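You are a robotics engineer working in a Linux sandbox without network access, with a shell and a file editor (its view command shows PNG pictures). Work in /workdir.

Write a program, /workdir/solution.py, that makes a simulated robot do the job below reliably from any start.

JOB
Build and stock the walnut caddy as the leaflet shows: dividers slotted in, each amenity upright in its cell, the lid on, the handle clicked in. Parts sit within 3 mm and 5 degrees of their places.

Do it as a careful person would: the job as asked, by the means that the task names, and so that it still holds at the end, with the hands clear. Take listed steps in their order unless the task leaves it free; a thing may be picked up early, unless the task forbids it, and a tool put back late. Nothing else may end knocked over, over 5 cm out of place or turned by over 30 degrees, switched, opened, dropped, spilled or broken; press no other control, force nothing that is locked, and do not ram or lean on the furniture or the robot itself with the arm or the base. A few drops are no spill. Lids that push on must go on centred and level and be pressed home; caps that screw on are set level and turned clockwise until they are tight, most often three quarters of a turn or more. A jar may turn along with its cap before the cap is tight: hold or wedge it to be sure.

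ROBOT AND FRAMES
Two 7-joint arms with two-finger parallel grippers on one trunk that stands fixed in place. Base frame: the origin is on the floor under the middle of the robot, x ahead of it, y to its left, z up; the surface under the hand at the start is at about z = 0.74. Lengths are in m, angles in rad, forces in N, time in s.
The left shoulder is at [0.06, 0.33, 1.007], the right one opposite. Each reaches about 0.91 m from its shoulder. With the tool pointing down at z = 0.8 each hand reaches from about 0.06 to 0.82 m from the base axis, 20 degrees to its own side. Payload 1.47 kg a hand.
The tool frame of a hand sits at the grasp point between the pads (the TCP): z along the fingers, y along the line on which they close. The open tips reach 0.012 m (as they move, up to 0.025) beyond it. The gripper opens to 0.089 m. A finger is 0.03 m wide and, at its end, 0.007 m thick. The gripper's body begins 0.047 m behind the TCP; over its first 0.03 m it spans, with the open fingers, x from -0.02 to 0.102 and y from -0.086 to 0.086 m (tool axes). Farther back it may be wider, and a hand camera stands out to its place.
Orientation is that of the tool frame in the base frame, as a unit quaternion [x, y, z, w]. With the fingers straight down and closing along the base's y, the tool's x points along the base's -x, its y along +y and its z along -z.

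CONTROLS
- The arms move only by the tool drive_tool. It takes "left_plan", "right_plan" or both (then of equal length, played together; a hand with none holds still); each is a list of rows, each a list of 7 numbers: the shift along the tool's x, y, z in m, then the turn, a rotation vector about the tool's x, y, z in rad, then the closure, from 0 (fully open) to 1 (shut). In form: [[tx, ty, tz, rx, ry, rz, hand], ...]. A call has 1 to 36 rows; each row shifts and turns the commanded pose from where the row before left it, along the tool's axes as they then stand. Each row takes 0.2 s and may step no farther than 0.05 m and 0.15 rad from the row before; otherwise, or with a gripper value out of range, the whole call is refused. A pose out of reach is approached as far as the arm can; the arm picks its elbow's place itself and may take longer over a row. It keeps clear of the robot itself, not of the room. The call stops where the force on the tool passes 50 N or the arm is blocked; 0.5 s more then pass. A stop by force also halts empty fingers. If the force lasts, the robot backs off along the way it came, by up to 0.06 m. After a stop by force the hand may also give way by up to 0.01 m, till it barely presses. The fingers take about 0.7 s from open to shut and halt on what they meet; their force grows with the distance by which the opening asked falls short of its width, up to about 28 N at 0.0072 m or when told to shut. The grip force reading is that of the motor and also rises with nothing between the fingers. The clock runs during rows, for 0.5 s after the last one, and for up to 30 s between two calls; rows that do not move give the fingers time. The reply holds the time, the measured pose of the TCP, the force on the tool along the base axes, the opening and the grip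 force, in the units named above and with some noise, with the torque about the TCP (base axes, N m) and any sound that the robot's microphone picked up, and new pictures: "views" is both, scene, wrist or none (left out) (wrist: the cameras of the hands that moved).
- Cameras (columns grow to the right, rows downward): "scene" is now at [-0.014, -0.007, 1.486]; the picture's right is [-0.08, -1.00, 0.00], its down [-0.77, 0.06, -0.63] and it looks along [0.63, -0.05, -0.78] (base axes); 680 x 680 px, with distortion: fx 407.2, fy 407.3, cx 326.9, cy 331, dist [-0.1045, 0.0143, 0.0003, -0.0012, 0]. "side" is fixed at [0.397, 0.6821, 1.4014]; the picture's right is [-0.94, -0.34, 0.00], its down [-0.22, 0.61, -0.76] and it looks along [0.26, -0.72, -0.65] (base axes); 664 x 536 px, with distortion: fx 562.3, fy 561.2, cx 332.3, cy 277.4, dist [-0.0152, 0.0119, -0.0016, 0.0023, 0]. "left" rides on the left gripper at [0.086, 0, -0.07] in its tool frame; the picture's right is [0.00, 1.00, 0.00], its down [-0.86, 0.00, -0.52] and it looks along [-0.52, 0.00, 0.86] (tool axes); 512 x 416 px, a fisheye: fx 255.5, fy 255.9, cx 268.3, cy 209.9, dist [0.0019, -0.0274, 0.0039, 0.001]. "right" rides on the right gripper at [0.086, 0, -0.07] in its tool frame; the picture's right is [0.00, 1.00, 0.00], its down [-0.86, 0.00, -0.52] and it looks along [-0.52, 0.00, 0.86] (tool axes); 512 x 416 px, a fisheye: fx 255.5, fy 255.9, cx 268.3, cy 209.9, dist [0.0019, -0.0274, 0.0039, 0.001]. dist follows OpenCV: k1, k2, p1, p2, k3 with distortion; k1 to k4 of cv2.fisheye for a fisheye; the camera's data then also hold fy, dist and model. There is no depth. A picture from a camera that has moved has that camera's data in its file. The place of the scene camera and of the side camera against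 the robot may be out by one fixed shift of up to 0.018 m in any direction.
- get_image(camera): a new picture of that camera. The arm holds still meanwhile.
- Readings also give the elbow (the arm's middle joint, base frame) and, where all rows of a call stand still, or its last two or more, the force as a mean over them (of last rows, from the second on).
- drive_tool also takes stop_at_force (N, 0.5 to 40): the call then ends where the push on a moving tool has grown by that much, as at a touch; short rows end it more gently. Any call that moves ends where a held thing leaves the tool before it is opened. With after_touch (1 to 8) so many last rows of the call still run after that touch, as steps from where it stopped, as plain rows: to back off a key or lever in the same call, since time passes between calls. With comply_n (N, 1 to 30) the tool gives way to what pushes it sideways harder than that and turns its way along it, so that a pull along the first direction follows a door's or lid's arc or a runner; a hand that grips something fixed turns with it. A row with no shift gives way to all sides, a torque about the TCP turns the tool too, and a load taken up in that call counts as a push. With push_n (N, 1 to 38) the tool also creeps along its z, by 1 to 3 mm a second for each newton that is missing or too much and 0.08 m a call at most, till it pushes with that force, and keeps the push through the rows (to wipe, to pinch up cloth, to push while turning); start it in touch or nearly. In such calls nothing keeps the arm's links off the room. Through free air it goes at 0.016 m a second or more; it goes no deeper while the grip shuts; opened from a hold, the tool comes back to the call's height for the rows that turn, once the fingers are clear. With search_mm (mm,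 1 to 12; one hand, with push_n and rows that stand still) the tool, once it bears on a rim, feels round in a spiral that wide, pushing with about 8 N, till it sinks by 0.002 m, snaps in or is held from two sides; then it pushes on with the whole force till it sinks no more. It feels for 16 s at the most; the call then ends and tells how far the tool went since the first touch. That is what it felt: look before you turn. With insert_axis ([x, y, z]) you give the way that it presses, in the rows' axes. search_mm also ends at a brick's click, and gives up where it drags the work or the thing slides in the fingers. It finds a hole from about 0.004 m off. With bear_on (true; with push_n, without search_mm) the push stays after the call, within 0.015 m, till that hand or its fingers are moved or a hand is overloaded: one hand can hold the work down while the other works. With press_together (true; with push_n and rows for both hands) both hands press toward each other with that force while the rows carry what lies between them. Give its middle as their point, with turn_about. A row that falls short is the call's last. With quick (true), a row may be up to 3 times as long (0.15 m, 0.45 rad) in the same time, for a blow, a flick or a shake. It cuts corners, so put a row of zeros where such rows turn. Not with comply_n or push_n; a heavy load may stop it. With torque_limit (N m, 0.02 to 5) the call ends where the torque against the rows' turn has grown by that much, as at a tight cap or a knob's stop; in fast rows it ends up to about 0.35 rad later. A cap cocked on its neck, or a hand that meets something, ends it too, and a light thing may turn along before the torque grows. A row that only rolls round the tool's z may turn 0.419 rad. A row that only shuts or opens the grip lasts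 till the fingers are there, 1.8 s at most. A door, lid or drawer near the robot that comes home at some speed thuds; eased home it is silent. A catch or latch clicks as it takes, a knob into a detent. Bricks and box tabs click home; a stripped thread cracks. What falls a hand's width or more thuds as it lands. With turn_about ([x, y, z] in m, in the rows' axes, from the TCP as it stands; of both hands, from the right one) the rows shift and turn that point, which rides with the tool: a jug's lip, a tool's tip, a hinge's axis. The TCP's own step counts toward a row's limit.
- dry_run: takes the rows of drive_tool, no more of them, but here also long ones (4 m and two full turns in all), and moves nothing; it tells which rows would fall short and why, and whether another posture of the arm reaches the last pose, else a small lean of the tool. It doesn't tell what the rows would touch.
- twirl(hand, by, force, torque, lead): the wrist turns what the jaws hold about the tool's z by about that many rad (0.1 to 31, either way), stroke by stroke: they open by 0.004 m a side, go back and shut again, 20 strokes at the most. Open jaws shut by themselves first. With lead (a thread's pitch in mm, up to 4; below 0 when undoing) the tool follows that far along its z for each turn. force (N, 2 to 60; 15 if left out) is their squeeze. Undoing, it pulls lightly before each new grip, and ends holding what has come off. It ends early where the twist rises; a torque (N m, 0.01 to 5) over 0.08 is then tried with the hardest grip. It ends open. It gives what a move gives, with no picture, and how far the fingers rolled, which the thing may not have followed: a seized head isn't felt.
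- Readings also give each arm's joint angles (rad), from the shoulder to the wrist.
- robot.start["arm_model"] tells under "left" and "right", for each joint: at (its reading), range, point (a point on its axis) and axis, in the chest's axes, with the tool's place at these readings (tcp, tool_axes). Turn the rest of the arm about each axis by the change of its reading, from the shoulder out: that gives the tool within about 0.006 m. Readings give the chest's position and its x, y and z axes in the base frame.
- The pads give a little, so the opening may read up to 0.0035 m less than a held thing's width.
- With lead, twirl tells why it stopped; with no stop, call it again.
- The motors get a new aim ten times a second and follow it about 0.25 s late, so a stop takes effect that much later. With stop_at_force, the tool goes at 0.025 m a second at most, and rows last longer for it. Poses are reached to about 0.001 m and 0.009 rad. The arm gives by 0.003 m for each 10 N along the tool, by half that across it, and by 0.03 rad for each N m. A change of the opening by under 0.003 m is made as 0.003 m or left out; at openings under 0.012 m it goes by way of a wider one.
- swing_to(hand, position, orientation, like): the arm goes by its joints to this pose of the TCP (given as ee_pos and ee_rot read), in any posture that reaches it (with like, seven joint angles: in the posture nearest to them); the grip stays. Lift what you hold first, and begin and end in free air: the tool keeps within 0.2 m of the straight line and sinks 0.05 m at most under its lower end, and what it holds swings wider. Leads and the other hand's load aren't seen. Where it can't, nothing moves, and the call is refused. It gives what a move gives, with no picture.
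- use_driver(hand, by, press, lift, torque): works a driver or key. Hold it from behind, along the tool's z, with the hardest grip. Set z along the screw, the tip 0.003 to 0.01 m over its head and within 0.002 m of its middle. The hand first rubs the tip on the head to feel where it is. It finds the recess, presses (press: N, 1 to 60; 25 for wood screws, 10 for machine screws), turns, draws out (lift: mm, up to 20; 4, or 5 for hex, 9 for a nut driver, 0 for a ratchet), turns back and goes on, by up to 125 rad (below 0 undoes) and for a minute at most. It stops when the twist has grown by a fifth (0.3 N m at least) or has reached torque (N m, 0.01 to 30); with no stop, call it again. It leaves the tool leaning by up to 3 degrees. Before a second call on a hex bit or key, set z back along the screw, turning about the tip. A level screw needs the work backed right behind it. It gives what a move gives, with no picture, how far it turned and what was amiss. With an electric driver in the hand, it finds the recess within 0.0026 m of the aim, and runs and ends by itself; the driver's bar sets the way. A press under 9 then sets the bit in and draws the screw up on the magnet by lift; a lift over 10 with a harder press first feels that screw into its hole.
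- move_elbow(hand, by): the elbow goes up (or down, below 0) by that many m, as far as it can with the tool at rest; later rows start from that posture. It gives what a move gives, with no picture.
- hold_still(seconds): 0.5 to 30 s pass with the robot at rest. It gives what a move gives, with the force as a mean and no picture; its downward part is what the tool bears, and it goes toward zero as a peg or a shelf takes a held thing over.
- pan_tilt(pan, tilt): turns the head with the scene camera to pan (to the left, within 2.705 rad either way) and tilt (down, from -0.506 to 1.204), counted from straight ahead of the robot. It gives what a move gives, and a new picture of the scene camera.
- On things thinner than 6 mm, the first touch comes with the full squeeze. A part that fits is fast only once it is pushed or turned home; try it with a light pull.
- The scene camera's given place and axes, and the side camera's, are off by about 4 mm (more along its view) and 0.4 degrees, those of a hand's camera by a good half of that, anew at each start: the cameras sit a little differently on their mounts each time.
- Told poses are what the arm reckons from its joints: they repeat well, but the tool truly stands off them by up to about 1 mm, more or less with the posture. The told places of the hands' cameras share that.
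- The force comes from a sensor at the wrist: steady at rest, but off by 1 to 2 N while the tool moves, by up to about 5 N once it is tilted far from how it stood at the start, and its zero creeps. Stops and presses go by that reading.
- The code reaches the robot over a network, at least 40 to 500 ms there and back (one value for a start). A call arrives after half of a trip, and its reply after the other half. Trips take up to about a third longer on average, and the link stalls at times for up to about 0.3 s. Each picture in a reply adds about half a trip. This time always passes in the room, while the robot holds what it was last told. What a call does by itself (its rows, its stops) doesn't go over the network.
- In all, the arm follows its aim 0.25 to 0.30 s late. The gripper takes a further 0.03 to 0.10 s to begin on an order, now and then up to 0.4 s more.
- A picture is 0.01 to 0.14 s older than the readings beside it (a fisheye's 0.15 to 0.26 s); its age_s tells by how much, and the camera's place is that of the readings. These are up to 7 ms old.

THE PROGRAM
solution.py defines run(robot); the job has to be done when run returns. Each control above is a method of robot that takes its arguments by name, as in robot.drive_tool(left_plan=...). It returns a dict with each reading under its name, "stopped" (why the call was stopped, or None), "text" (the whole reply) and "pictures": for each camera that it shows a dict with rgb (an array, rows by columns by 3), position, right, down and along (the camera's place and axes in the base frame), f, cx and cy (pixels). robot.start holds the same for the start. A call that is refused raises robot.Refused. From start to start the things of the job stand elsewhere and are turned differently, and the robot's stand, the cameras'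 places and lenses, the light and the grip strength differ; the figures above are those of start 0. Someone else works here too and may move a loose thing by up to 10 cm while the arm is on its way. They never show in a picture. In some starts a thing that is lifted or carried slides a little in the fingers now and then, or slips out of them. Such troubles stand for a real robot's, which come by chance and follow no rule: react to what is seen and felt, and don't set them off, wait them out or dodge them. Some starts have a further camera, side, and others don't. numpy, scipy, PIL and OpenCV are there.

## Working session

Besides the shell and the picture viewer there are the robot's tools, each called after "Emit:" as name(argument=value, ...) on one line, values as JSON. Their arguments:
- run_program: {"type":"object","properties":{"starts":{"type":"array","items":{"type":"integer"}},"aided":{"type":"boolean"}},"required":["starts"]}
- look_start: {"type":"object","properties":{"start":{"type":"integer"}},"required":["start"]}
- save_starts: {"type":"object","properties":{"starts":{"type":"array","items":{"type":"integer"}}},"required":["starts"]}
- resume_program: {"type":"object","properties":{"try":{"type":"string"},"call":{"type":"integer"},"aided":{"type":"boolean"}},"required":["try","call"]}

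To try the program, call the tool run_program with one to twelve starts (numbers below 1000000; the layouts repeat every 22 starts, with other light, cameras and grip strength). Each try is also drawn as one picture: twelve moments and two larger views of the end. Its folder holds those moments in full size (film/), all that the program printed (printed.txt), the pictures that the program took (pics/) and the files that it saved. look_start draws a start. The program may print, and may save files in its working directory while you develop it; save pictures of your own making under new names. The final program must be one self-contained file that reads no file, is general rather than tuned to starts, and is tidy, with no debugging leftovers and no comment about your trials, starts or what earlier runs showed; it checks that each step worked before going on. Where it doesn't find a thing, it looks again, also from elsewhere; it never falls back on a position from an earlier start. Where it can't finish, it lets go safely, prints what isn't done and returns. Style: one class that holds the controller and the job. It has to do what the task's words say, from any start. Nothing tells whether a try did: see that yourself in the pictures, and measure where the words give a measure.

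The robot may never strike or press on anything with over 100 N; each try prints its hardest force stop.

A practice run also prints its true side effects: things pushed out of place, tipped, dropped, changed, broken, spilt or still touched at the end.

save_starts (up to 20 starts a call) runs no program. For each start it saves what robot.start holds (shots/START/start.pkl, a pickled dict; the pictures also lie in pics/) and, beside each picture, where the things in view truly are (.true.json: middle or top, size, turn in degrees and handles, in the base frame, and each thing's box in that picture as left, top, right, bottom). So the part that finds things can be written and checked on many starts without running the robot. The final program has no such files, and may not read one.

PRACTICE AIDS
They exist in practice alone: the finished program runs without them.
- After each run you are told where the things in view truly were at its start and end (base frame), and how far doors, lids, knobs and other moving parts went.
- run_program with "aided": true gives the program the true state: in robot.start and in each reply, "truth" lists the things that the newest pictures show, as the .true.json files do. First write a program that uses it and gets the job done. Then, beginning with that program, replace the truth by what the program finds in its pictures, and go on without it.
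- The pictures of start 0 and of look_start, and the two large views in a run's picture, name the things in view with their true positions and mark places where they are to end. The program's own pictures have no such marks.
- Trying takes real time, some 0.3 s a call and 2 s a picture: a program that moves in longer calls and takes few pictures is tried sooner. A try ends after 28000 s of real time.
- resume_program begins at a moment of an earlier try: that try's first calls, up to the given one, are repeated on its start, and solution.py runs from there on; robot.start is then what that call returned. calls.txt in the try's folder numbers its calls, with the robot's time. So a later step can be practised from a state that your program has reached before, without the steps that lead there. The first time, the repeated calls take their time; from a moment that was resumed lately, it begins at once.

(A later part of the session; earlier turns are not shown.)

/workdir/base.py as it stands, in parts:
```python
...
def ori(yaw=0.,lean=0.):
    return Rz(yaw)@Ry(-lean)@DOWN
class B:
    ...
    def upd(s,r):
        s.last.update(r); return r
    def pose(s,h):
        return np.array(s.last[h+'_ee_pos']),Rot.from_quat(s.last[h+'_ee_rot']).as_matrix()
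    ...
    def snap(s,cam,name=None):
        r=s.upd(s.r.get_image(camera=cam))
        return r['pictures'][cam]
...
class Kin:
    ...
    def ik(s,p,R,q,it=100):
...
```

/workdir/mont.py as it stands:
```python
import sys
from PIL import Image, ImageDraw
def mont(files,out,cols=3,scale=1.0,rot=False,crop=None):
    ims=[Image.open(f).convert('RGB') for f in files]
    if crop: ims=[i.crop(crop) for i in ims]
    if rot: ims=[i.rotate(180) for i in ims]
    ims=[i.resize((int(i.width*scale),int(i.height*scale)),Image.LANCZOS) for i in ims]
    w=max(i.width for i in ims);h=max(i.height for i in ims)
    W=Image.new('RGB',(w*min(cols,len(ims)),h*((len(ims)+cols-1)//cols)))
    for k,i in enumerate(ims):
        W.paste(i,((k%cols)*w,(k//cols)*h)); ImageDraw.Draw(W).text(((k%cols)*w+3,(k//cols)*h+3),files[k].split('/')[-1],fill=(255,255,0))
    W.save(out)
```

```bash
cd /workdir && cat >> base.py <<'E'
class C(B):
    def __init__(s,robot):
        B.__init__(s,robot); s.cmd={h:s.pose(h) for h in ('left','right')}; s.kin={h:Kin(robot.start,h) for h in ('left','right')}
    def rep(s,h,r,tag=''):
        p,R=s.cmd[h];p2,R2=s.pose(h)
        t=[l for l in r['text'].split('\n') if not any(l.startswith(k) for k in ('clock','left_','right_','chest','head','left joints','right joints'))]
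        print(tag,h[0],'t%.1f'%r['clock'],np.round(p,4),'e',np.round((p2-p)*1000,1),np.round(Rot.from_matrix(R2@R.T).as_rotvec()*1000),r['stopped'] or '',r[h+'_ft_force'],r[h+'_finger_gap'],r[h+'_joint angles'],t or '')
    def go(s,h,p,R=None,g=None,step=0.04,turn=0.13,still=0,**kw):
        p0,R0=s.cmd[h]
        if R is None: R=R0
        if g is not None: s.grip[h]=g
        p=np.array(p,float)
        rows=s.rows(p0,R0,p,R,s.grip[h],step,turn)+[[0]*6+[s.grip[h]]]*still
        for i in range(0,len(rows),36):
            r=s.upd(s.r.drive_tool(**{h+'_plan':rows[i:i+36]},**kw))
        s.cmd[h]=(p,R)
        s.rep(h,r)
        if r['stopped'] or 'out of reach' in r['text']: s.cmd[h]=s.pose(h)
        return r
    def swing(s,h,p,R,like):
        q,ok=s.kin[h].ik(np.array(p),R,like)
        r=s.upd(s.r.swing_to(hand=h,position=list(map(float,p)),orientation=[float(x) for x in Rot.from_matrix(R).as_quat()],like=[float(x) for x in q]))
        s.cmd[h]=(np.array(p,float),R); print('like',np.round(q,2),ok); s.rep(h,r,'swing'); return r
E
cat > e1.py <<'E'
def run(robot):
    b=C(robot)
    like=[-0.6,0.6,1.0,2.0,-0.5,1.3,-2.6]
    b.swing('left',[0.45,0.40,1.0],ori(),like)
    b.swing('right',[0.45,-0.35,1.0],ori(),like)
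    b.snap('scene')
    W=dict(views='wrist')
    b.go('right',[0.50,-0.2,0.98],ori(),**W)
    b.go('right',[0.58,0.035,0.92],ori(),**W)
    b.go('right',[0.58,0.035,0.85],ori(),**W)
    b.go('right',[0.58,0.0,0.90],ori(-1.57),**W)
    b.go('right',[0.58,0.0,0.83],ori(-1.57),**W)
    b.go('right',[0.58,0.055,0.83],ori(-1.57),**W)
    b.go('right',[0.52,0.035,0.92],ori(-1.57),**W)
    b.go('right',[0.52,0.035,0.92],ori(-3.14),**W)
    b.go('right',[0.56,0.035,0.83],ori(-3.14),**W)
    b.go('right',[0.56,0.035,0.92],ori(-3.14),**W)
    b.go('right',[0.55,0.035,0.92],ori(-1.57),**W)
    b.go('right',[0.55,0.035,0.92],ori(0))
    p=np.array([0.55,0.035,0.92]);y=0
    rng=np.random.default_rng(0)
    for i in range(6):
        p=p+rng.uniform(-1,1,3)*0.01; y=rng.uniform(-0.1,0.1)
        b.go('right',p,ori(y))
    for i in range(6):
        p=p+rng.uniform(-1,1,3)*0.01; y=rng.uniform(-0.1,0.1)
        b.go('right',p,ori(y),still=2)
    for i in range(6):
        p=p+rng.uniform(-1,1,3)*0.01; y=rng.uniform(-0.1,0.1)
        b.go('right',p,ori(y),still=2,step=0.003,turn=0.01)
    b.go('right',[0.50,-0.3,0.98],ori())
    b.go('left',[0.45,0.30,0.85],ori(),**W)
    b.go('left',[0.40,0.30,0.80],ori(),**W)
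    b.go('left',[0.60,0.30,0.90],ori(),**W)
    b.go('left',[0.62,0.30,0.83],ori(),**W)
    b.go('left',[0.62,0.25,0.95],ori(0,0.4),**W)
    b.go('left',[0.72,0.25,0.98],ori(0,0.5),**W)
    b.go('left',[0.66,0.15,0.9],ori(0,0.4),**W)
    b.go('left',[0.66,0.36,0.9],ori(0,0.4),**W)
    b.go('left',[0.62,0.2,0.95],ori(1.57,0),**W)
    b.go('left',[0.58,0.03,0.85],ori(1.57,0),**W)
    b.go('left',[0.66,0.08,0.85],ori(1.57,0),**W)
    b.snap('side')
    b.go('left',[0.5,0.3,1.0],ori(0,0),**W)
E
cat base.py e1.py > solution.py
```

```text
(no output)
```

Emit:
run_program(starts=[0])

```text
start 0: the program ran to its end; ended at 97 s after 47 calls; force stops 0; side effects: none; picture: runs/006_start0/film.png
truly, at the start (base frame, m): long divider middle [0.68, 0.035, 0.767], turned -90.0 degrees; long divider middle [0.718, 0.035, 0.767], turned -90.0 degrees; short divider middle [0.605, 0.345, 0.767], turned 0.0 degrees; short divider middle [0.605, 0.3, 0.767], turned 0.0 degrees; short divider middle [0.605, 0.255, 0.767], turned 0.0 degrees; mouth rinse middle [0.731, -0.272, 0.798], turned -110.0 degrees; hair balm middle [0.731, -0.128, 0.798], turned -95.0 degrees; bath foam middle [0.655, -0.293, 0.798], turned 106.0 degrees; hand cream middle [0.731, -0.2, 0.798], turned -65.0 degrees; sewing kit carton middle [0.569, -0.272, 0.785], turned -97.0 degrees; shoe sponge carton middle [0.65, -0.2, 0.785], turned -92.0 degrees; cotton buds carton middle [0.569, -0.2, 0.785], turned -87.0 degrees; shaving foam carton middle [0.65, -0.128, 0.785], turned -82.0 degrees; face scrub pot middle [0.509, -0.252, 0.775], turned -52.0 degrees; body butter pot middle [0.428, -0.223, 0.763], turned -104.0 degrees; foot soak pot middle [0.569, -0.128, 0.775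], turned -90.0 degrees
truly, at the end (base frame, m): long divider middle [0.68, 0.035, 0.767], turned -90.0 degrees; long divider middle [0.718, 0.035, 0.767], turned -90.0 degrees; short divider middle [0.605, 0.345, 0.767], turned 0.0 degrees; short divider middle [0.605, 0.3, 0.767], turned 0.0 degrees; short divider middle [0.605, 0.255, 0.767], turned 0.0 degrees; mouth rinse middle [0.731, -0.272, 0.798], turned -110.0 degrees; hair balm middle [0.731, -0.128, 0.798], turned -95.0 degrees; bath foam middle [0.655, -0.293, 0.798], turned 106.0 degrees; hand cream middle [0.731, -0.2, 0.798], turned -65.0 degrees; sewing kit carton middle [0.569, -0.272, 0.785], turned -97.0 degrees; shoe sponge carton middle [0.65, -0.2, 0.785], turned -92.0 degrees; cotton buds carton middle [0.569, -0.2, 0.785], turned -87.0 degrees; shaving foam carton middle [0.65, -0.128, 0.785], turned -82.0 degrees; face scrub pot middle [0.509, -0.252, 0.775], turned -52.0 degrees; body butter pot middle [0.428, -0.223, 0.763], turned -104.0 degrees; foot soak pot middle [0.569, -0.128, 0.775], turned -90.0 degrees
.325, 0.138, 1.26, -2.505] 
 r t54.4 [0.5618 0.0463 0.9451] e [-0.6  0.1 -1.3] [0. 0. 2.]  [-0.3, 0.4, 0.1] 0.0888 [0.82, 0.578, -0.25, 1.326, 0.141, 1.253, -2.508] 
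 r t56.2 [0.5608 0.0522 0.9397] e [-0.5 -0.4 -1.4] [ 0.  0. -0.]  [0.0, 0.1, -0.2] 0.0888 [0.826, 0.592, -0.248, 1.321, 0.145, 1.246, -2.478] 
 r t59.7 [0.5589 0.0462 0.9315] e [-1.  -0.6  0. ] [-2. -0.  2.]  [0.0, 0.6, 0.0] 0.0888 [0.81, 0.571, -0.227, 1.372, 0.129, 1.215, -2.587] 
 r t62.6 [0.5548 0.0496 0.9255] e [-0.7  0.1 -0.7] [-2. -0. -0.]  [-0.3, 0.0, -0.1] 0.0888 [0.808, 0.571, -0.209, 1.388, 0.12, 1.197, -2.644] 
 r t64.5 [0.5521 0.0418 0.9281] e [-1.1 -0.7 -0.6] [-2. -0.  3.]  [-0.2, 0.1, 0.0] 0.0888 [0.806, 0.541, -0.211, 1.429, 0.115, 1.187, -2.649] 
 r t67.1 [ 0.5  -0.3   0.98] e [-1.  -0.5 -1.4] [4. 0. 6.]  [-0.2, 0.5, -0.5] 0.0888 [0.487, -0.115, -0.405, 2.124, -0.047, 1.124, -3.044] 
 l t69.0 [0.45 0.3  0.85] e [ 0.7 -0.3  0.5] [4. 4. 2.]  [0.2, -0.1, -0.1] 0.0888 [0.993, -0.113, -0.915, 2.487, -0.138, 0.733, -2.955] 
 l t71.2 [0.4 0.3 0.8] e [0.5 0.4 0.4] [2. 0. 0.]  [-0.1, -0.1, 0.2] 0.0888 [0.953, -0.14, -0.899, 2.698, -0.216, 0.543, -2.896] 
 l t75.3 [0.6 0.3 0.9] e [-0.9  0.9 -0.1] [2. 0. 2.]  [-0.2, 0.4, -0.5] 0.0888 [2.115, -0.925, -1.686, 1.791, -0.951, 1.349, -2.485] 
 l t76.8 [0.62 0.3  0.83] e [-0.1  0.4  0.5] [0. 2. 2.]  [0.0, -0.3, 0.1] 0.0888 [2.215, -1.026, -1.827, 1.756, -1.054, 1.258, -2.468] 
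 l t78.7 [0.62 0.25 0.95] e [-0.8  0.7  0.6] [ 0. -1.  0.]  [0.4, 0.1, 0.1] 0.0888 [1.972, -0.819, -1.541, 2.03, -1.19, 1.011, -2.239] 
 l t80.4 [0.72 0.25 0.98] e [-0.4  0.8  0.2] [-2.  7. -0.]  [0.6, 0.5, 0.5] 0.0888 [2.267, -0.887, -1.724, 1.669, -1.244, 1.019, -2.337] 
 l t83.0 [0.66 0.15 0.9 ] e [0.3 0.4 0. ] [ 4. -3.  3.]  [0.3, 0.5, 0.1] 0.0888 [2.433, -0.89, -1.808, 1.812, -1.302, 1.016, -2.07] 
 l t85.2 [0.66 0.36 0.9 ] e [0.1 0.  0. ] [ 0. -5.  0.]  [0.3, 0.3, 0.2] 0.0888 [1.922, -0.93, -1.719, 1.941, -1.269, 0.911, -2.436] 
 l t88.9 [0.62 0.2  0.95] e [0.5 0.5 0.3] [1. 1. 1.]  [0.4, 0.0, 0.1] 0.0888 [2.471, -0.75, -1.88, 1.567, -0.726, 1.367, -0.902] 
 l t91.3 [0.58 0.03 0.85] e [ 0.3  0.8 -0.5] [ 4.  1. -2.]  [-0.4, -0.3, 0.2] 0.0888 [2.876, -0.909, -2.032, 1.569, -0.855, 1.216, -0.567] 
 l t93.0 [0.66 0.08 0.85] e [ 0.8  0.1 -0.2] [ 0.  3. -2.]  [-0.2, -0.7, 0.1] 0.0888 [2.922, -1.033, -2.087, 1.265, -0.878, 1.319, -0.766] 
 l t97.1 [0.5 0.3 1. ] e [ 0.7  1.4 -0.6] [-4. -6.  0.]  [0.1, 0.1, -0.1] 0.0888 [1.756, -0.925, -1.223, 2.007, -0.852, 1.555, -2.407]
```

```bash
cd /workdir; cat runs/006*/printed.txt | cut -c1-400; ls runs/006*/pics/*.png | xargs -n1 basename | tr '\n' ' '
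```

```text
like [ 0.79 -0.42 -0.84  2.21 -0.33  1.24 -3.03] False
swing l t2.4 [0.45 0.4  1.  ] e [ 0.2 -1.  -0.2] [ 4.  4. -2.]  [-0.1, -0.1, -0.2] 0.0888 [0.826, -0.433, -0.864, 2.208, -0.346, 1.248, -3.019] 
like [ 0.52 -0.33 -0.51  2.24 -0.17  1.2  -3.03] False
swing r t4.5 [ 0.45 -0.35  1.  ] e [-0.4 -0.1  0.2] [4. 0. 4.]  [0.0, -0.1, 0.4] 0.0888 [0.534, -0.335, -0.522, 2.236, -0.173, 1.204, -3.047] 
 r t6.8 [ 0.5  -0.2   0.98] e [ 0.   0.3 -0.5] [0. 2. 2.]  [0.1, -0.2, 0.5] 0.0888 [0.672, -0.044, -0.377, 2.051, -0.017, 1.134, -2.841] 
 r t9.2 [0.58  0.035 0.92 ] e [-0.4  1.2 -0.6] [0. 2. 2.]  [0.3, 0.2, -0.2] 0.0888 [0.775, 0.628, -0.232, 1.316, 0.145, 1.215, -2.609] 
 r t10.6 [0.58  0.035 0.85 ] e [ 0.   0.7 -0.3] [2. 0. 4.]  [-0.4, 0.1, 0.6] 0.0888 [0.761, 0.688, -0.202, 1.419, 0.15, 1.049, -2.616] 
 r t14.3 [0.58 0.   0.9 ] e [-0.6 -0.1  0.1] [-4. -1. -4.]  [0.3, -0.1, -0.2] 0.0888 [0.962, 0.611, -0.529, 1.471, 0.319, 1.145, -1.189] 
 r t15.9 [0.58 0.   0.83] e [ 0.3 -0.  -1.1] [-0.  3. -1.]  [0.0, -0.2, 0.0] 0.0888 [0.953, 0.703, -0.504, 1.539, 0.382, 1.0, -1.23] 
 r t17.3 [0.58  0.055 0.83 ] e [ 0.1 -0.7 -1. ] [-4.  1. -1.]  [-0.1, -0.3, 0.4] 0.0888 [0.956, 0.805, -0.466, 1.351, 0.375, 1.075, -1.134] 
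 r t19.1 [0.52  0.035 0.92 ] e [-0.4 -0.6 -0.8] [ 1. -1. -1.]  [-0.1, 0.1, 0.4] 0.0888 [1.117, 0.489, -0.555, 1.602, 0.279, 1.129, -1.077] 
 r t22.7 [0.52  0.035 0.92 ] e [ 0.  -0.5 -1.2] [ 0. -2.  0.]  [0.0, 0.4, 0.2] 0.0888 [1.299, 0.567, -0.805, 1.592, 0.433, 1.169, 0.4] 
 r t24.5 [0.56  0.035 0.83 ] e [-0.2  0.2 -1.2] [-2. -0.  4.]  [0.2, 0.1, -0.1] 0.0888 [1.161, 0.784, -0.716, 1.511, 0.559, 1.058, 0.307] 
 r t26.1 [0.56  0.035 0.92 ] e [-0.4  0.2 -1.3] [ 0. -2.  2.]  [0.3, 0.2, -0.3] 0.0888 [1.183, 0.688, -0.787, 1.41, 0.494, 1.244, 0.349] 
 r t29.8 [0.55  0.035 0.92 ] e [-0.6 -0.1 -0.7] [-3. -0.  2.]  [0.1, 0.2, -0.5] 0.0888 [1.016, 0.569, -0.497, 1.468, 0.279, 1.178, -1.098] 
 r t33.4 [0.55  0.035 0.92 ] e [-0.5  0.1 -0.6] [-2. -4. -2.]  [0.1, 0.5, 0.1] 0.0888 [0.833, 0.527, -0.248, 1.478, 0.133, 1.152, -2.578] 
 r t34.5 [0.5527 0.0304 0.9108] e [-0.2  0.4 -1.3] [-0. -2. -1.]  [0.0, 0.1, 0.1] 0.0888 [0.833, 0.538, -0.26, 1.492, 0.145, 1.129, -2.498] 
 r t35.8 [0.559  0.0387 0.913 ] e [ 0.1 -0.2 -1.4] [-2. -2.  2.]  [-0.3, 0.2, 0.2] 0.0888 [0.805, 0.571, -0.227, 1.429, 0.129, 1.155, -2.628] 
 r t37.0 [0.5599 0.0474 0.9193] e [-0.8  0.1 -0.8] [-0. -2.  3.]  [-0.2, -0.2, 0.0] 0.0888 [0.824, 0.586, -0.243, 1.386, 0.141, 1.183, -2.478] 
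 r t38.2 [0.567  0.038  0.9239] e [-0.3 -0.2 -1. ] [-0. -2. -3.]  [0.2, 0.2, 0.1] 0.0888 [0.801, 0.585, -0.239, 1.375, 0.14, 1.196, -2.524] 
 r t39.3 [0.5743 0.0389 0.9199] e [-1.3  0.9 -0.9] [-0. -4. -3.]  [0.3, 0.3, 0.1] 0.0888 [0.784, 0.611, -0.227, 1.344, 0.138, 1.199, -2.576] 
 r t40.4 [0.5649 0.0313 0.9233] e [-0.7 -0.1 -1. ] [ 0. -2.  1.]  [0.0, 0.3, -0.1] 0.0888 [0.785, 0.559, -0.22, 1.415, 0.124, 1.178, -2.621] 
 r t41.8 [0.5672 0.029  0.9332] e [-0.7 -0.5 -0.7] [-2. -2. -0.]  [-0.1, 0.3, 0.2] 0.0888 [0.77, 0.553, -0.208, 1.393, 0.113, 1.204, -2.688] 
 r t43.3 [0.5709 0.032  0.937 ] e [-0.9  0.2 -0.6] [-2. -4. -2.]  [0.2, 0.0, 0.0] 0.0888 [0.777, 0.572, -0.222, 1.354, 0.124, 1.227, -2.571] 
 r t44.8 [0.5636 0.0365 0.9375] e [-0.4  0.  -0.4] [0. 0. 2.]  [0.1, 0.2, 0.2] 0.0888 [0.819, 0.565, -0.26, 1.368, 0.147, 1.225, -2.559] 
 r t46.2 [0.5633 0.0442 0.9462] e [-0.8 -0.  -0.7] [0. 0. 0.]  [-0.1, 0.4, 0.1] 0.0888 [0.819, 0.576, -0.255, 1.326, 0.143, 1.257, -2.553] 
 r t47.8 [0.5647 0.0407 0.9481] e [-0.3  0.3 -0.6] [0. 0. 4.]  [0.0, 0.2, 0.0] 0.0888 [0.813, 0.574, -0.255, 1.325, 0.143, 1.262, -2.559] 
 r t49.2 [0.5626 0.0485 0.9426] e [-0.7  0.3 -1. ] [-2.  2. -1.]  [-0.2, 0.0, 0.0] 0.0888 [0.813, 0.588, -0.239, 1.316, 0.138, 1.255, -2.595] 
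 r t52.1 [0.5542 0.0551 0.9483] e [-0.6  0.4 -1.2] [0. 0. 2.]  [-0.1, 0.2, -0.3] 0.0888 [0.836, 0.574, -0.246, 1.325, 0.138, 1.26, -2.505] 
 r t54.4 [0.5618 0.0463 0.9451] e [-0.6  0.1 -1.3] [0. 0. 2.]  [-0.3, 0.4, 0.1] 0.0888 [0.82, 0.578, -0.25, 1.326, 0.141, 1.253, -2.508] 
 r t56.2 [0.5608 0.0522 0.9397] e [-0.5 -0.4 -1.4] [ 0.  0. -0.]  [0.0, 0.1, -0.2] 0.0888 [0.826, 0.592, -0.248, 1.321, 0.145, 1.246, -2.478] 
 r t59.7 [0.5589 0.0462 0.9315] e [-1.  -0.6  0. ] [-2. -0.  2.]  [0.0, 0.6, 0.0] 0.0888 [0.81, 0.571, -0.227, 1.372, 0.129, 1.215, -2.587] 
 r t62.6 [0.5548 0.0496 0.9255] e [-0.7  0.1 -0.7] [-2. -0. -0.]  [-0.3, 0.0, -0.1] 0.0888 [0.808, 0.571, -0.209, 1.388, 0.12, 1.197, -2.644] 
 r t64.5 [0.5521 0.0418 0.9281] e [-1.1 -0.7 -0.6] [-2. -0.  3.]  [-0.2, 0.1, 0.0] 0.0888 [0.806, 0.541, -0.211, 1.429, 0.115, 1.187, -2.649] 
 r t67.1 [ 0.5  -0.3   0.98] e [-1.  -0.5 -1.4] [4. 0. 6.]  [-0.2, 0.5, -0.5] 0.0888 [0.487, -0.115, -0.405, 2.124, -0.047, 1.124, -3.044] 
 l t69.0 [0.45 0.3  0.85] e [ 0.7 -0.3  0.5] [4. 4. 2.]  [0.2, -0.1, -0.1] 0.0888 [0.993, -0.113, -0.915, 2.487, -0.138, 0.733, -2.955] 
 l t71.2 [0.4 0.3 0.8] e [0.5 0.4 0.4] [2. 0. 0.]  [-0.1, -0.1, 0.2] 0.0888 [0.953, -0.14, -0.899, 2.698, -0.216, 0.543, -2.896] 
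 l t75.3 [0.6 0.3 0.9] e [-0.9  0.9 -0.1] [2. 0. 2.]  [-0.2, 0.4, -0.5] 0.0888 [2.115, -0.925, -1.686, 1.791, -0.951, 1.349, -2.485] 
 l t76.8 [0.62 0.3  0.83] e [-0.1  0.4  0.5] [0. 2. 2.]  [0.0, -0.3, 0.1] 0.0888 [2.215, -1.026, -1.827, 1.756, -1.054, 1.258, -2.468] 
 l t78.7 [0.62 0.25 0.95] e [-0.8  0.7  0.6] [ 0. -1.  0.]  [0.4, 0.1, 0.1] 0.0888 [1.972, -0.819, -1.541, 2.03, -1.19, 1.011, -2.239] 
 l t80.4 [0.72 0.25 0.98] e [-0.4  0.8  0.2] [-2.  7. -0.]  [0.6, 0.5, 0.5] 0.0888 [2.267, -0.887, -1.724, 1.669, -1.244, 1.019, -2.337] 
 l t83.0 [0.66 0.15 0.9 ] e [0.3 0.4 0. ] [ 4. -3.  3.]  [0.3, 0.5, 0.1] 0.0888 [2.433, -0.89, -1.808, 1.812, -1.302, 1.016, -2.07] 
 l t85.2 [0.66 0.36 0.9 ] e [0.1 0.  0. ] [ 0. -5.  0.]  [0.3, 0.3, 0.2] 0.0888 [1.922, -0.93, -1.719, 1.941, -1.269, 0.911, -2.436] 
 l t88.9 [0.62 0.2  0.95] e [0.5 0.5 0.3] [1. 1. 1.]  [0.4, 0.0, 0.1] 0.0888 [2.471, -0.75, -1.88, 1.567, -0.726, 1.367, -0.902] 
 l t91.3 [0.58 0.03 0.85] e [ 0.3  0.8 -0.5] [ 4.  1. -2.]  [-0.4, -0.3, 0.2] 0.0888 [2.876, -0.909, -2.032, 1.569, -0.855, 1.216, -0.567] 
 l t93.0 [0.66 0.08 0.85] e [ 0.8  0.1 -0.2] [ 0.  3. -2.]  [-0.2, -0.7, 0.1] 0.0888 [2.922, -1.033, -2.087, 1.265, -0.878, 1.319, -0.766] 
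 l t97.1 [0.5 0.3 1. ] e [ 0.7  1.4 -0.6] [-4. -6.  0.]  [0.1, 0.1, -0.1] 0.0888 [1.756, -0.925, -1.223, 2.007, -0.852, 1.555, -2.407] 
000_left.png 000_right.png 000_scene.png 000_side.png 003_scene.png 004_right.png 005_right.png 006_right.png 008_right.png 009_right.png 011_right.png 012_right.png 013_right.png 015_right.png 016_right.png 017_right.png 045_left.png 046_left.png 047_left.png 049_left.png 050_left.png 051_left.png 053_left.png 054_left.png 055_left.png 057_left.png 058_left.png 059_side.png 060_left.png 
```

```bash
cd /workdir && python3 -c "
from mont import mont
d='runs/006_start0/pics/'
mont([d+f'{i:03d}_left.png' for i in (46,49,51,53,54,58)],'v/a.png',3,1.25)
mont([d+f'{i:03d}_right.png' for i in (9,11)],'v/b.png',2,1.9)
"
```

```text
(no output)
```

View /workdir/v/a.png

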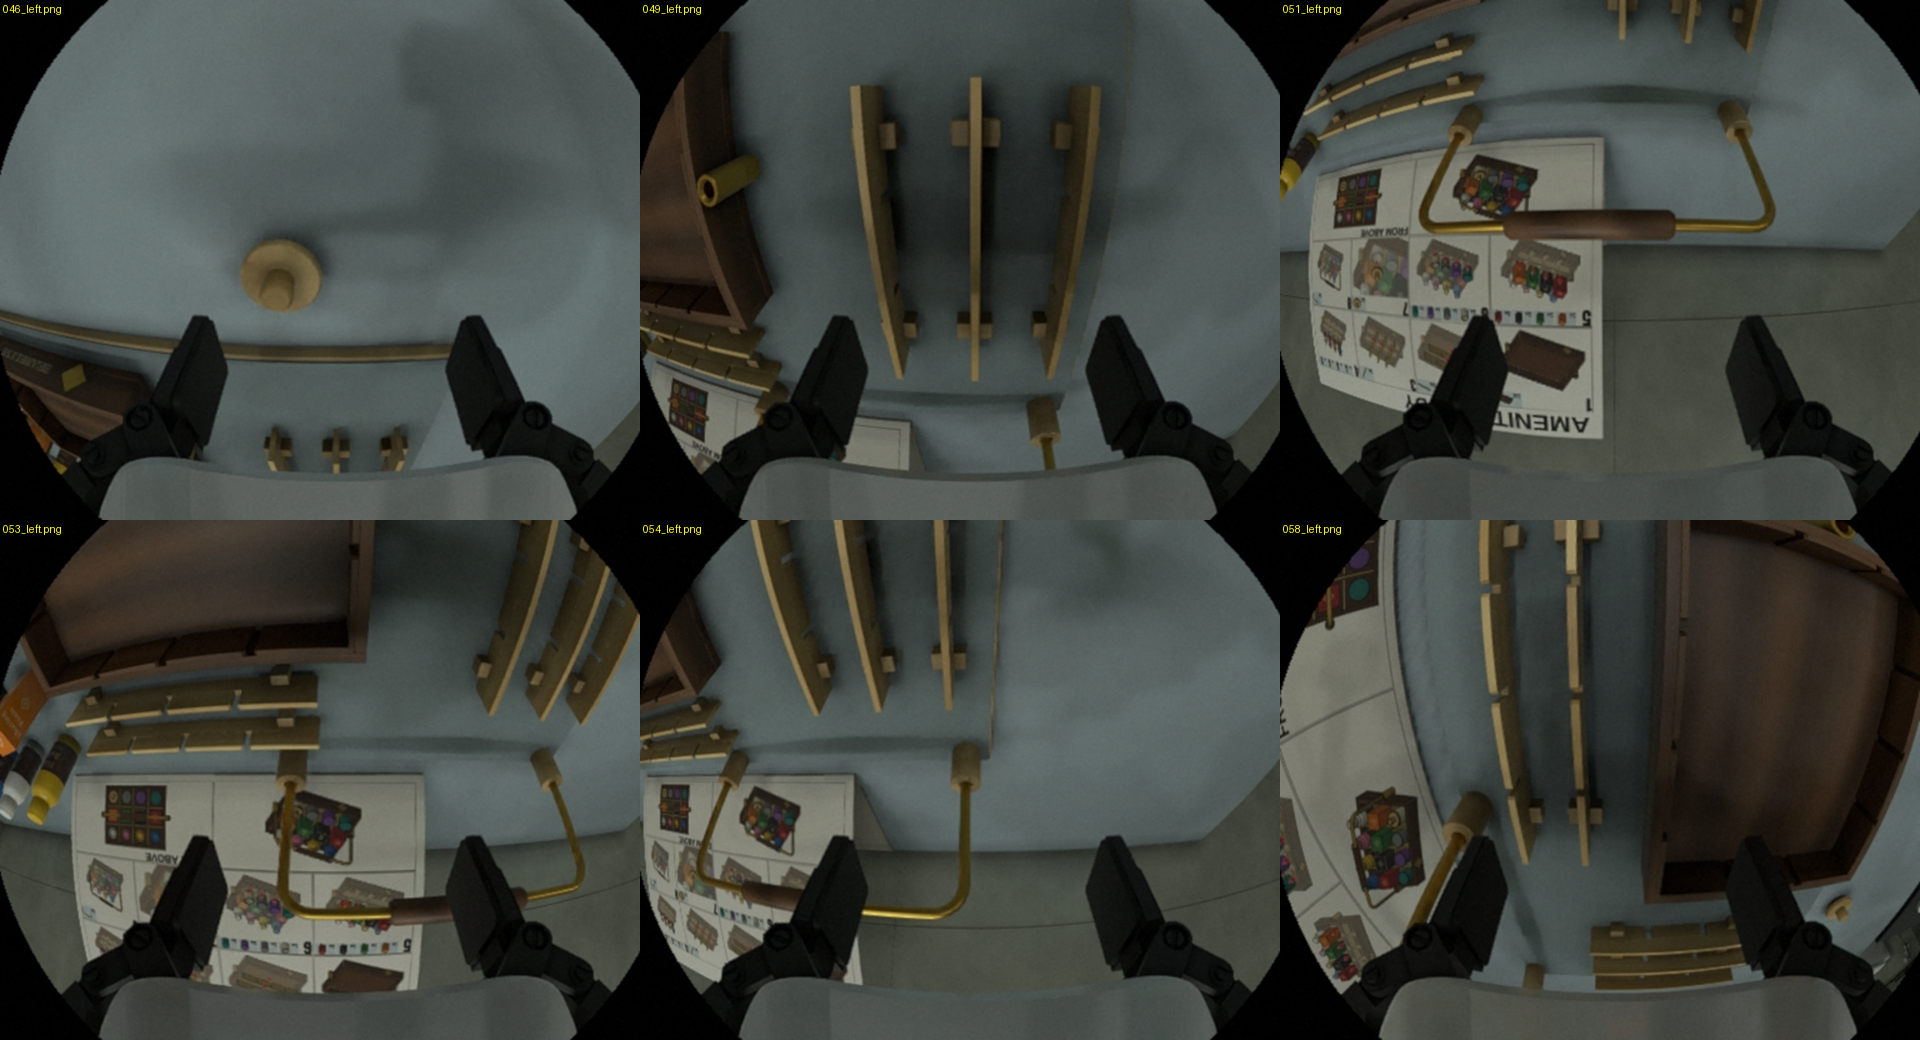

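View /workdir/v/b.png

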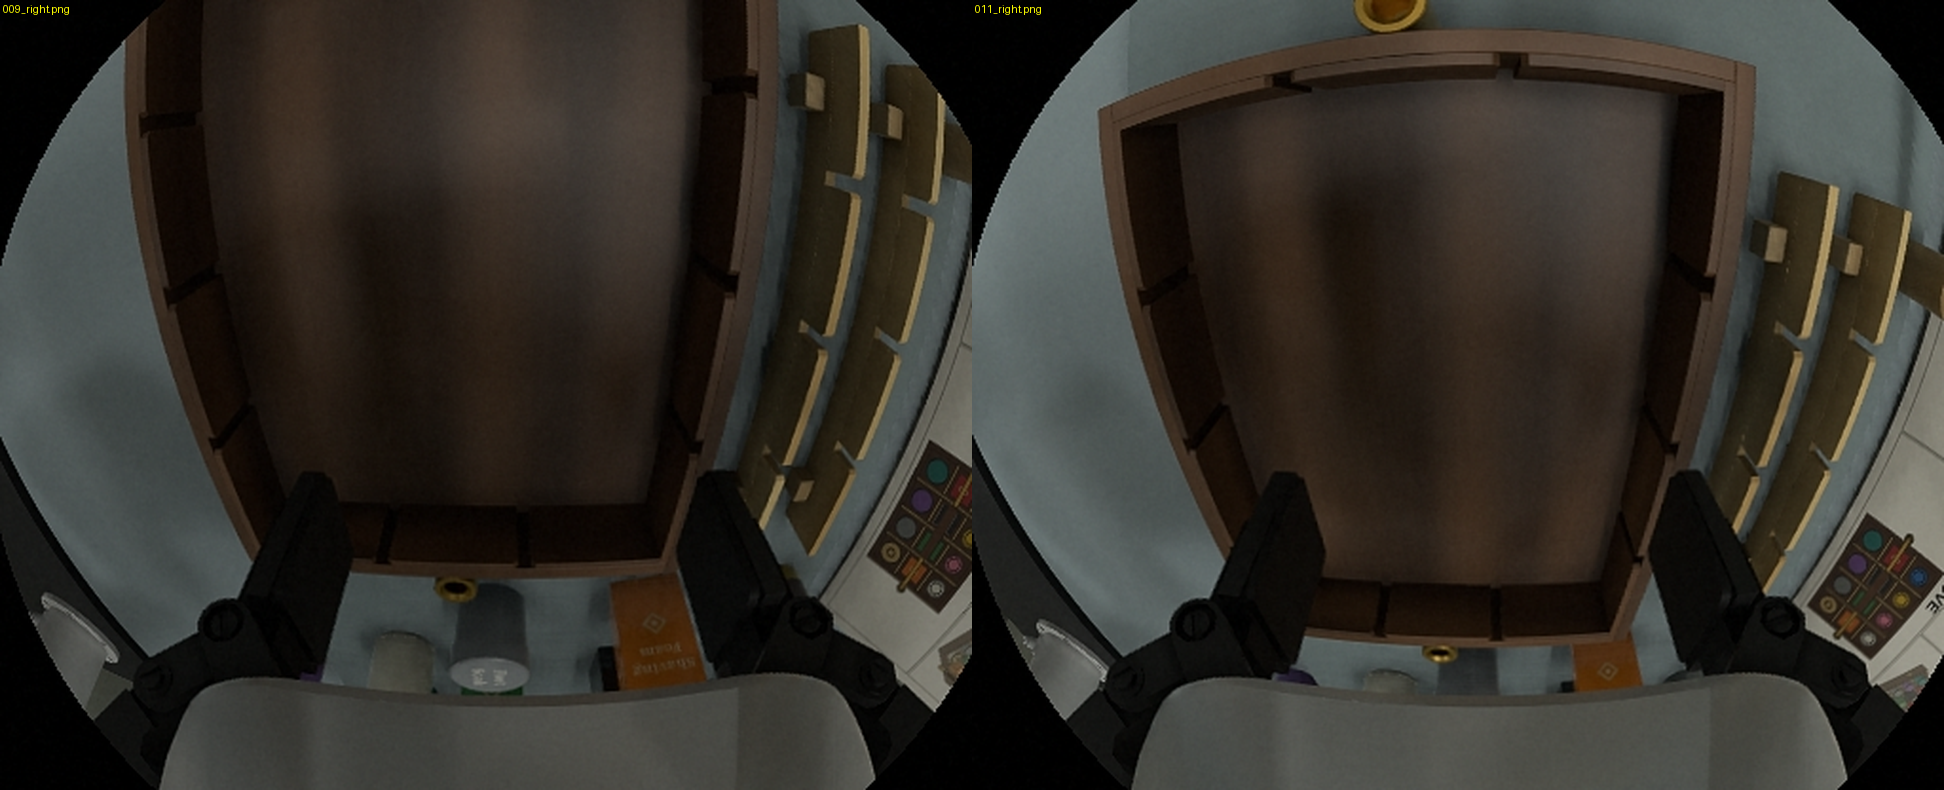

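```bash
cd /workdir && cat > cam.py <<'E'
import numpy as np, cv2, json
from scipy.spatial.transform import Rotation as Rot
class Cam:
    def __init__(s,d,err=None):
        s.d=d; s.rgb=d.get('rgb')
        R=np.array([d['right'],d['down'],d['along']],float).T
        s.R0=Rot.from_matrix(R).as_matrix(); s.p0=np.array(d['position'],float)
        s.f=np.array([d['f'],d.get('fy',d['f'])]); s.c=np.array([d['cx'],d['cy']]); s.k=np.array(d.get('dist',[0]*5),float); s.fish=d.get('model')=='fisheye'
        s.set(np.zeros(6) if err is None else err)
    def set(s,e):
        s.p=s.p0+s.R0@e[:3]; s.R=s.R0@cv2.Rodrigues(np.array(e[3:6],float))[0]; return s
    def proj(s,P):
        X=(np.asarray(P,float)-s.p)@s.R; k=s.k
        if s.fish:
            r=np.hypot(X[...,0],X[...,1])+1e-12; t=np.arctan2(r,X[...,2]); t2=t*t
            u=X[...,:2]*(t*(1+t2*(k[0]+t2*(k[1]+t2*(k[2]+t2*k[3]))))/r)[...,None]
        else:
            x=X[...,0]/X[...,2];y=X[...,1]/X[...,2];r2=x*x+y*y;g=1+r2*(k[0]+r2*(k[1]+r2*k[4]))
            u=np.stack([x*g+2*k[2]*x*y+k[3]*(r2+2*x*x),y*g+k[2]*(r2+2*y*y)+2*k[3]*x*y],-1)
        return u*s.f+s.c
    def ray(s,uv):
        uv=np.asarray(uv,float); sh=uv.shape[:-1]; K=np.array([[s.f[0],0,s.c[0]],[0,s.f[1],s.c[1]],[0,0,1]])
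        n=(cv2.fisheye.undistortPoints(uv.reshape(-1,1,2),K,s.k) if s.fish else cv2.undistortPoints(uv.reshape(-1,1,2),K,s.k)).reshape(-1,2)
        v=np.c_[n,np.ones(len(n))]@s.R.T
        return (v/np.linalg.norm(v,axis=1)[:,None]).reshape(*sh,3)
    def at(s,uv,z):
        v=s.ray(uv); return s.p+v*((z-s.p[2])/v[...,2])[...,None]
    def ortho(s,o,a,b,na,nb,res):
        i,j=np.mgrid[0:nb,0:na]
        P=np.array(o)+j[...,None]*res*np.array(a)+i[...,None]*res*np.array(b)
        uv=s.proj(P).astype(np.float32)
        return cv2.remap(s.rgb,uv[...,0],uv[...,1],cv2.INTER_CUBIC)
def load(f,err=None):
    d=json.load(open(f+'.json')); d['rgb']=cv2.imread(f+'.png')[...,::-1].copy(); return Cam(d,err)
def save(f,im,gamma=1.0):
    cv2.imwrite(f,(255*(np.clip(im,0,255)/255.)**gamma).astype(np.uint8)[...,::-1])
def grid(im,o,a,b,res,step=0.01):
    im=im.copy(); ia=int(np.argmax(np.abs(a))); ib=int(np.argmax(np.abs(b)))
    for ax,(k,v,n) in enumerate(((ia,a,im.shape[1]),(ib,b,im.shape[0]))):
        e=sorted([o[k],o[k]+v[k]*res*n])
        for t in np.arange(np.ceil(e[0]/step),e[1]/step)*step:
            j=int(round((t-o[k])/v[k]/res))
            if 0<=j<n:
                if ax==0: im[::6,j]=(255,255,0); cv2.putText(im,'%.0f'%(t*1000),(j+2,12),0,0.4,(0,255,255))
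                else: im[j,::6]=(255,255,0); cv2.putText(im,'%.0f'%(t*1000),(2,j-2),0,0.4,(0,255,255))
    return im
E
cat > t.py <<'E'
from cam import *
d='runs/006_start0/pics/'
o=(0.68,0.18,0.787);a=(0,-1,0);b=(-1,0,0)
ims=[grid(load(d+n).ortho(o,a,b,970,720,0.0003),o,a,b,0.0003,0.02) for n in('006_right','008_right')]
save('v/a.png',np.hstack(ims),0.6)
E
python3 t.py
```

```text
(no output)
```

View /workdir/v/a.png

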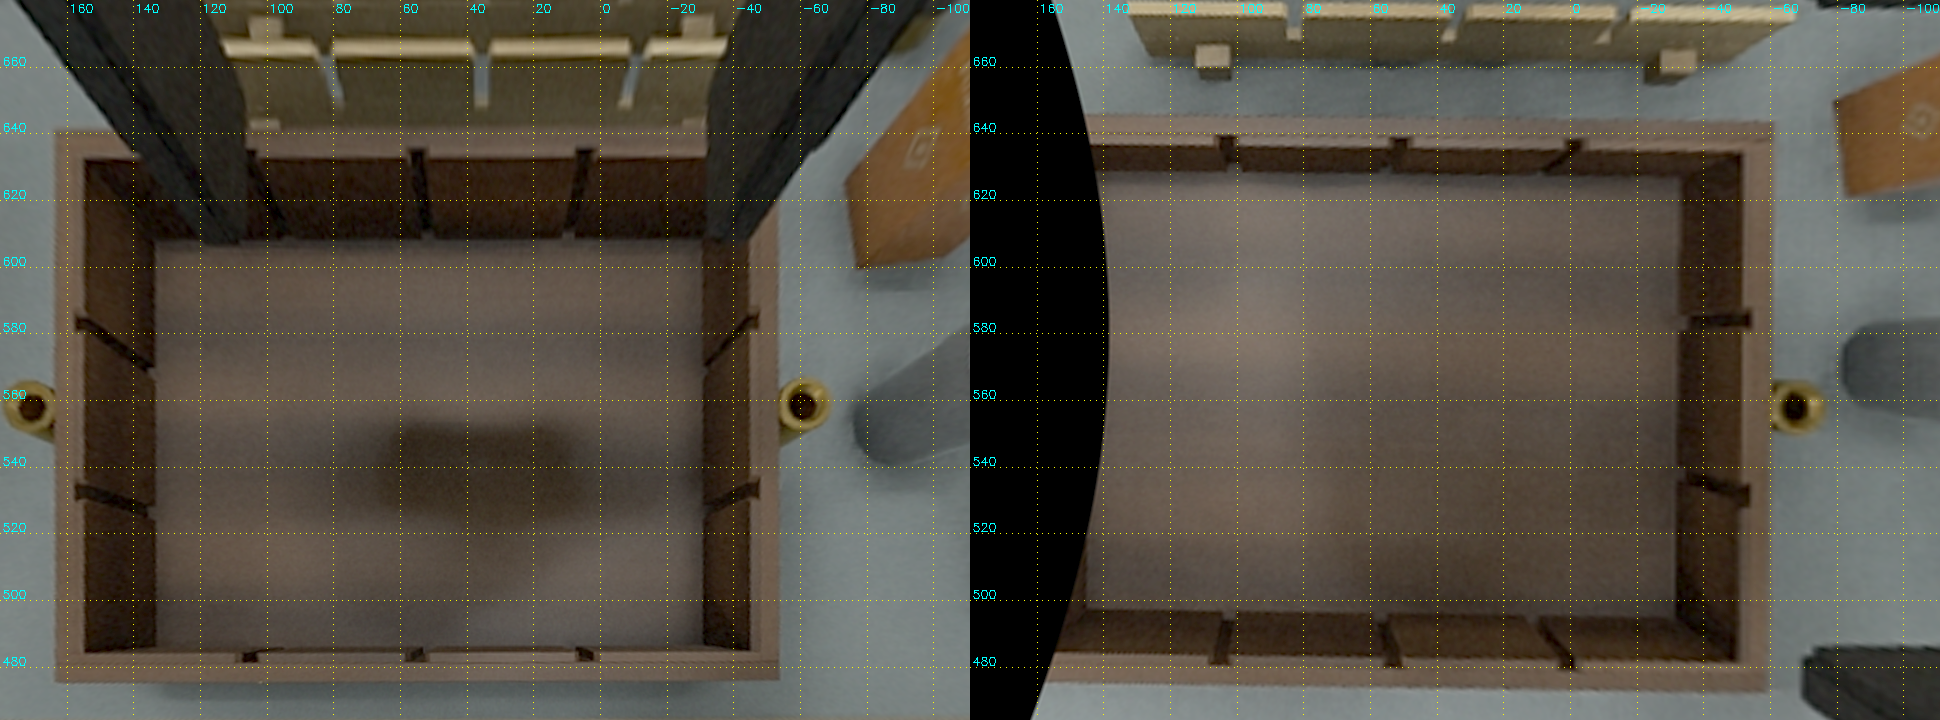

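```bash
cd /workdir && cat >> cam.py <<'E'
def free_mask(cam):
    if hasattr(cam,'free'): return cam.free
    h,w=cam.rgb.shape[:2]; y,x=np.mgrid[0:h,0:w]
    m=np.ones((h,w),np.uint8)
    if cam.fish:
        m[np.hypot(x-cam.c[0],y-cam.c[1])>268]=0
        m[345:]=0
        for s in(-1,1):
            pts=np.array([[75,243],[125,243],[185,330],[230,360],[75,360]],float); pts[:,0]=cam.c[0]+s*pts[:,0]; pts[:,1]+=cam.c[1]-210
            cv2.fillPoly(m,[pts.astype(np.int32)],0)
    m[:3]=0;m[-3:]=0;m[:,:3]=0;m[:,-3:]=0
    cam.free=m; return m
def samp(img,uv):
    uv=uv.astype(np.float32); return cv2.remap(img,uv[...,0],uv[...,1],cv2.INTER_LINEAR,borderMode=cv2.BORDER_REPLICATE)
def find_edges(cam,P,T,reach):
    if not hasattr(cam,'fl'): cam.fl=cv2.GaussianBlur(cam.rgb.astype(np.float32),(0,0),0.6)
    uv=cam.proj(P);t=cam.proj(P+1e-4*T)-uv;t/=np.linalg.norm(t,axis=1)[:,None]+1e-12;n=t[:,::-1]*[1,-1]
    s=np.arange(-reach-1.5,reach+1.6,0.5)
    pr=sum(samp(cam.fl,uv[:,None]+s[None,:,None]*n[:,None]+k*t[:,None]) for k in(-1,0,1))/3
    g=np.linalg.norm(pr[:,2:]-pr[:,:-2],axis=2);s=s[1:-1]
    pk=(g[:,1:-1]>=g[:,:-2])&(g[:,1:-1]>g[:,2:])
    sc=g[:,1:-1]*pk*np.exp(-0.5*(s[1:-1]/reach)**2)
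    j=sc.argmax(1)+1;i=np.arange(len(j));a,b,c=g[i,j-1],g[i,j],g[i,j+1]
    off=s[j]+0.25*(a-c)/np.minimum(a-2*b+c,-1e-6)
    h,w=cam.rgb.shape[:2]
    ok=(sc.max(1)>3)&(free_mask(cam)[np.clip(uv[:,1],0,h-1).astype(int),np.clip(uv[:,0],0,w-1).astype(int)]>0)
    return uv+off[:,None]*n,n,ok
def seg(a,b,n):
    a=np.array(a,float);b=np.array(b,float);t=(np.arange(n)+0.5)/n
    return a+t[:,None]*(b-a),np.tile((b-a)/np.linalg.norm(b-a),(n,1))
def rect(a,b,z,n=30):
    c=[(a,b,z),(-a,b,z),(-a,-b,z),(a,-b,z)]
    return [seg(c[i],c[(i+1)%4],n) for i in range(4)]
def cat(L): return np.vstack([l[0] for l in L]),np.vstack([l[1] for l in L])
def place(PT,x,y,yaw):
    R=Rot.from_rotvec([0,0,yaw]).as_matrix(); return PT[0]@R.T+[x,y,0],PT[1]@R.T
def fit(model,x0,sig,ncam,reaches,verbose=False):
    x=np.array(x0,float);x0=x.copy();sig=np.array(sig,float)
    for reach in reaches:
        cor=[find_edges(*model(x,i),reach) for i in range(ncam)]
        def res(x):
            o=[]
            for i,(q,n,ok) in enumerate(cor):
                c,P,T=model(x,i); o.append(((c.proj(P[ok])-q[ok])*n[ok]).sum(1))
            return o
        r=np.concatenate(res(x));J=np.array([(np.concatenate(res(x+1e-5*e))-r)/1e-5 for e in np.eye(len(x))]).T
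        d=np.zeros(len(x))
        for _ in range(8):
            w=1/(1+((r+J@d)/max(0.3,reach*0.15))**2)
            H=J.T@(J*w[:,None])+np.diag(1/sig**2)
            d=-np.linalg.solve(H,J.T@(w*r)+(x-x0)/sig**2)
        x=x+d
    rs=res(x)
    if verbose: print('med',[round(float(np.median(np.abs(r))),2) for r in rs])
    return x,np.sqrt(np.diag(np.linalg.inv(H)))
def draw(cam,P,scale=2,col=(255,255,0),im=None,gamma=0.7):
    if im is None: im=cv2.resize((255*(cam.rgb/255.)**gamma).astype(np.uint8),None,fx=scale,fy=scale,interpolation=cv2.INTER_CUBIC)
    for u in (cam.proj(P)+0.5)*scale-0.5:
        if np.abs(u).max()<1e4: cv2.circle(im,(int(round(u[0]*16)),int(round(u[1]*16))),8,col,-1,cv2.LINE_AA,4)
    return im
E
cat > t.py <<'E'
from cam import *
np.set_printoptions(precision=2,suppress=True,linewidth=200)
d='runs/006_start0/pics/'
cams=[load(d+f'{i:03d}_right') for i in (5,6,8,9,11,12,13,15,16,17)]
N=len(cams)
def tray(x):
    return place(cat(rect(x[3],x[4],x[7])+rect(x[5],x[6],x[7])),*x[:3])
def divs(x):
    L=[]
    for cx in(0.68,0.718):
        for s in(-1,1): L.append(seg((cx+s*0.002,-0.065,0.782),(cx+s*0.002,0.135,0.782),20))
    return cat(L)
def model(x,i):
    c=cams[i].set(x[8:14])
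    if len(x)>14: c.p=c.p+x[14+3*i:17+3*i]
    return (c,*tray(x))
x0=[0.558,0.053,0,0.085,0.111,0.076,0.102,0.785]+[0]*6
x,s=fit(model,x0,[0.01]*8+[0.003]*3+[0.005]*3,N,[8,8,6,4,3,2,2],True)
print(x*1000);print(s*1000)
x,s=fit(model,list(x)+[0]*3*N,[0.01]*8+[0.003]*3+[0.005]*3+[0.0003]*3*N,N,[2,2,2],True)
print(x[:14]*1000);print(s[:14]*1000);print(x[14:].reshape(-1,3)*1000)
np.save('v/x.npy',x)
ims=[]
for i in (1,7):
    c,P,T=model(x,i); ims.append(draw(c,np.r_[P,divs(x)[0]],1.9))
save('v/a.png',np.hstack(ims))
E
python3 t.py
```

```text
med [1.04, 0.5, 0.65, 0.43, 0.35, 0.38, 1.53, 0.31, 0.38, 0.85]
[558.28  55.23  -5.16  86.   113.22  77.14 104.23 785.75   0.43  -3.18  -2.03  -3.78  -6.94   3.85]
[0.06 0.07 1.92 0.12 0.15 0.11 0.13 2.86 0.26 1.49 2.45 0.72 1.21 1.75]
med [0.43, 0.41, 0.59, 0.23, 0.2, 0.31, 0.99, 0.12, 0.32, 0.53]
[558.62  55.15  -9.37  85.93 112.78  77.07 103.75 785.93   0.64  -3.19  -1.93  -3.84  -8.59   7.87]
[0.14 0.14 3.13 0.22 0.28 0.19 0.25 2.89 0.4  1.5  2.46 0.88 1.98 2.76]
[[-0.72 -0.26 -0.53]
 [ 0.2   0.23  0.17]
 [-0.05  0.26 -0.21]
 [ 0.22  0.16 -0.15]
 [-0.34 -0.57 -0.39]
 [ 0.3  -0.33  0.38]
 [-0.42  0.1   0.19]
 [ 0.31 -0.06  0.05]
 [ 0.06  0.49  0.11]
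 [ 0.42 -0.01  0.38]]
```

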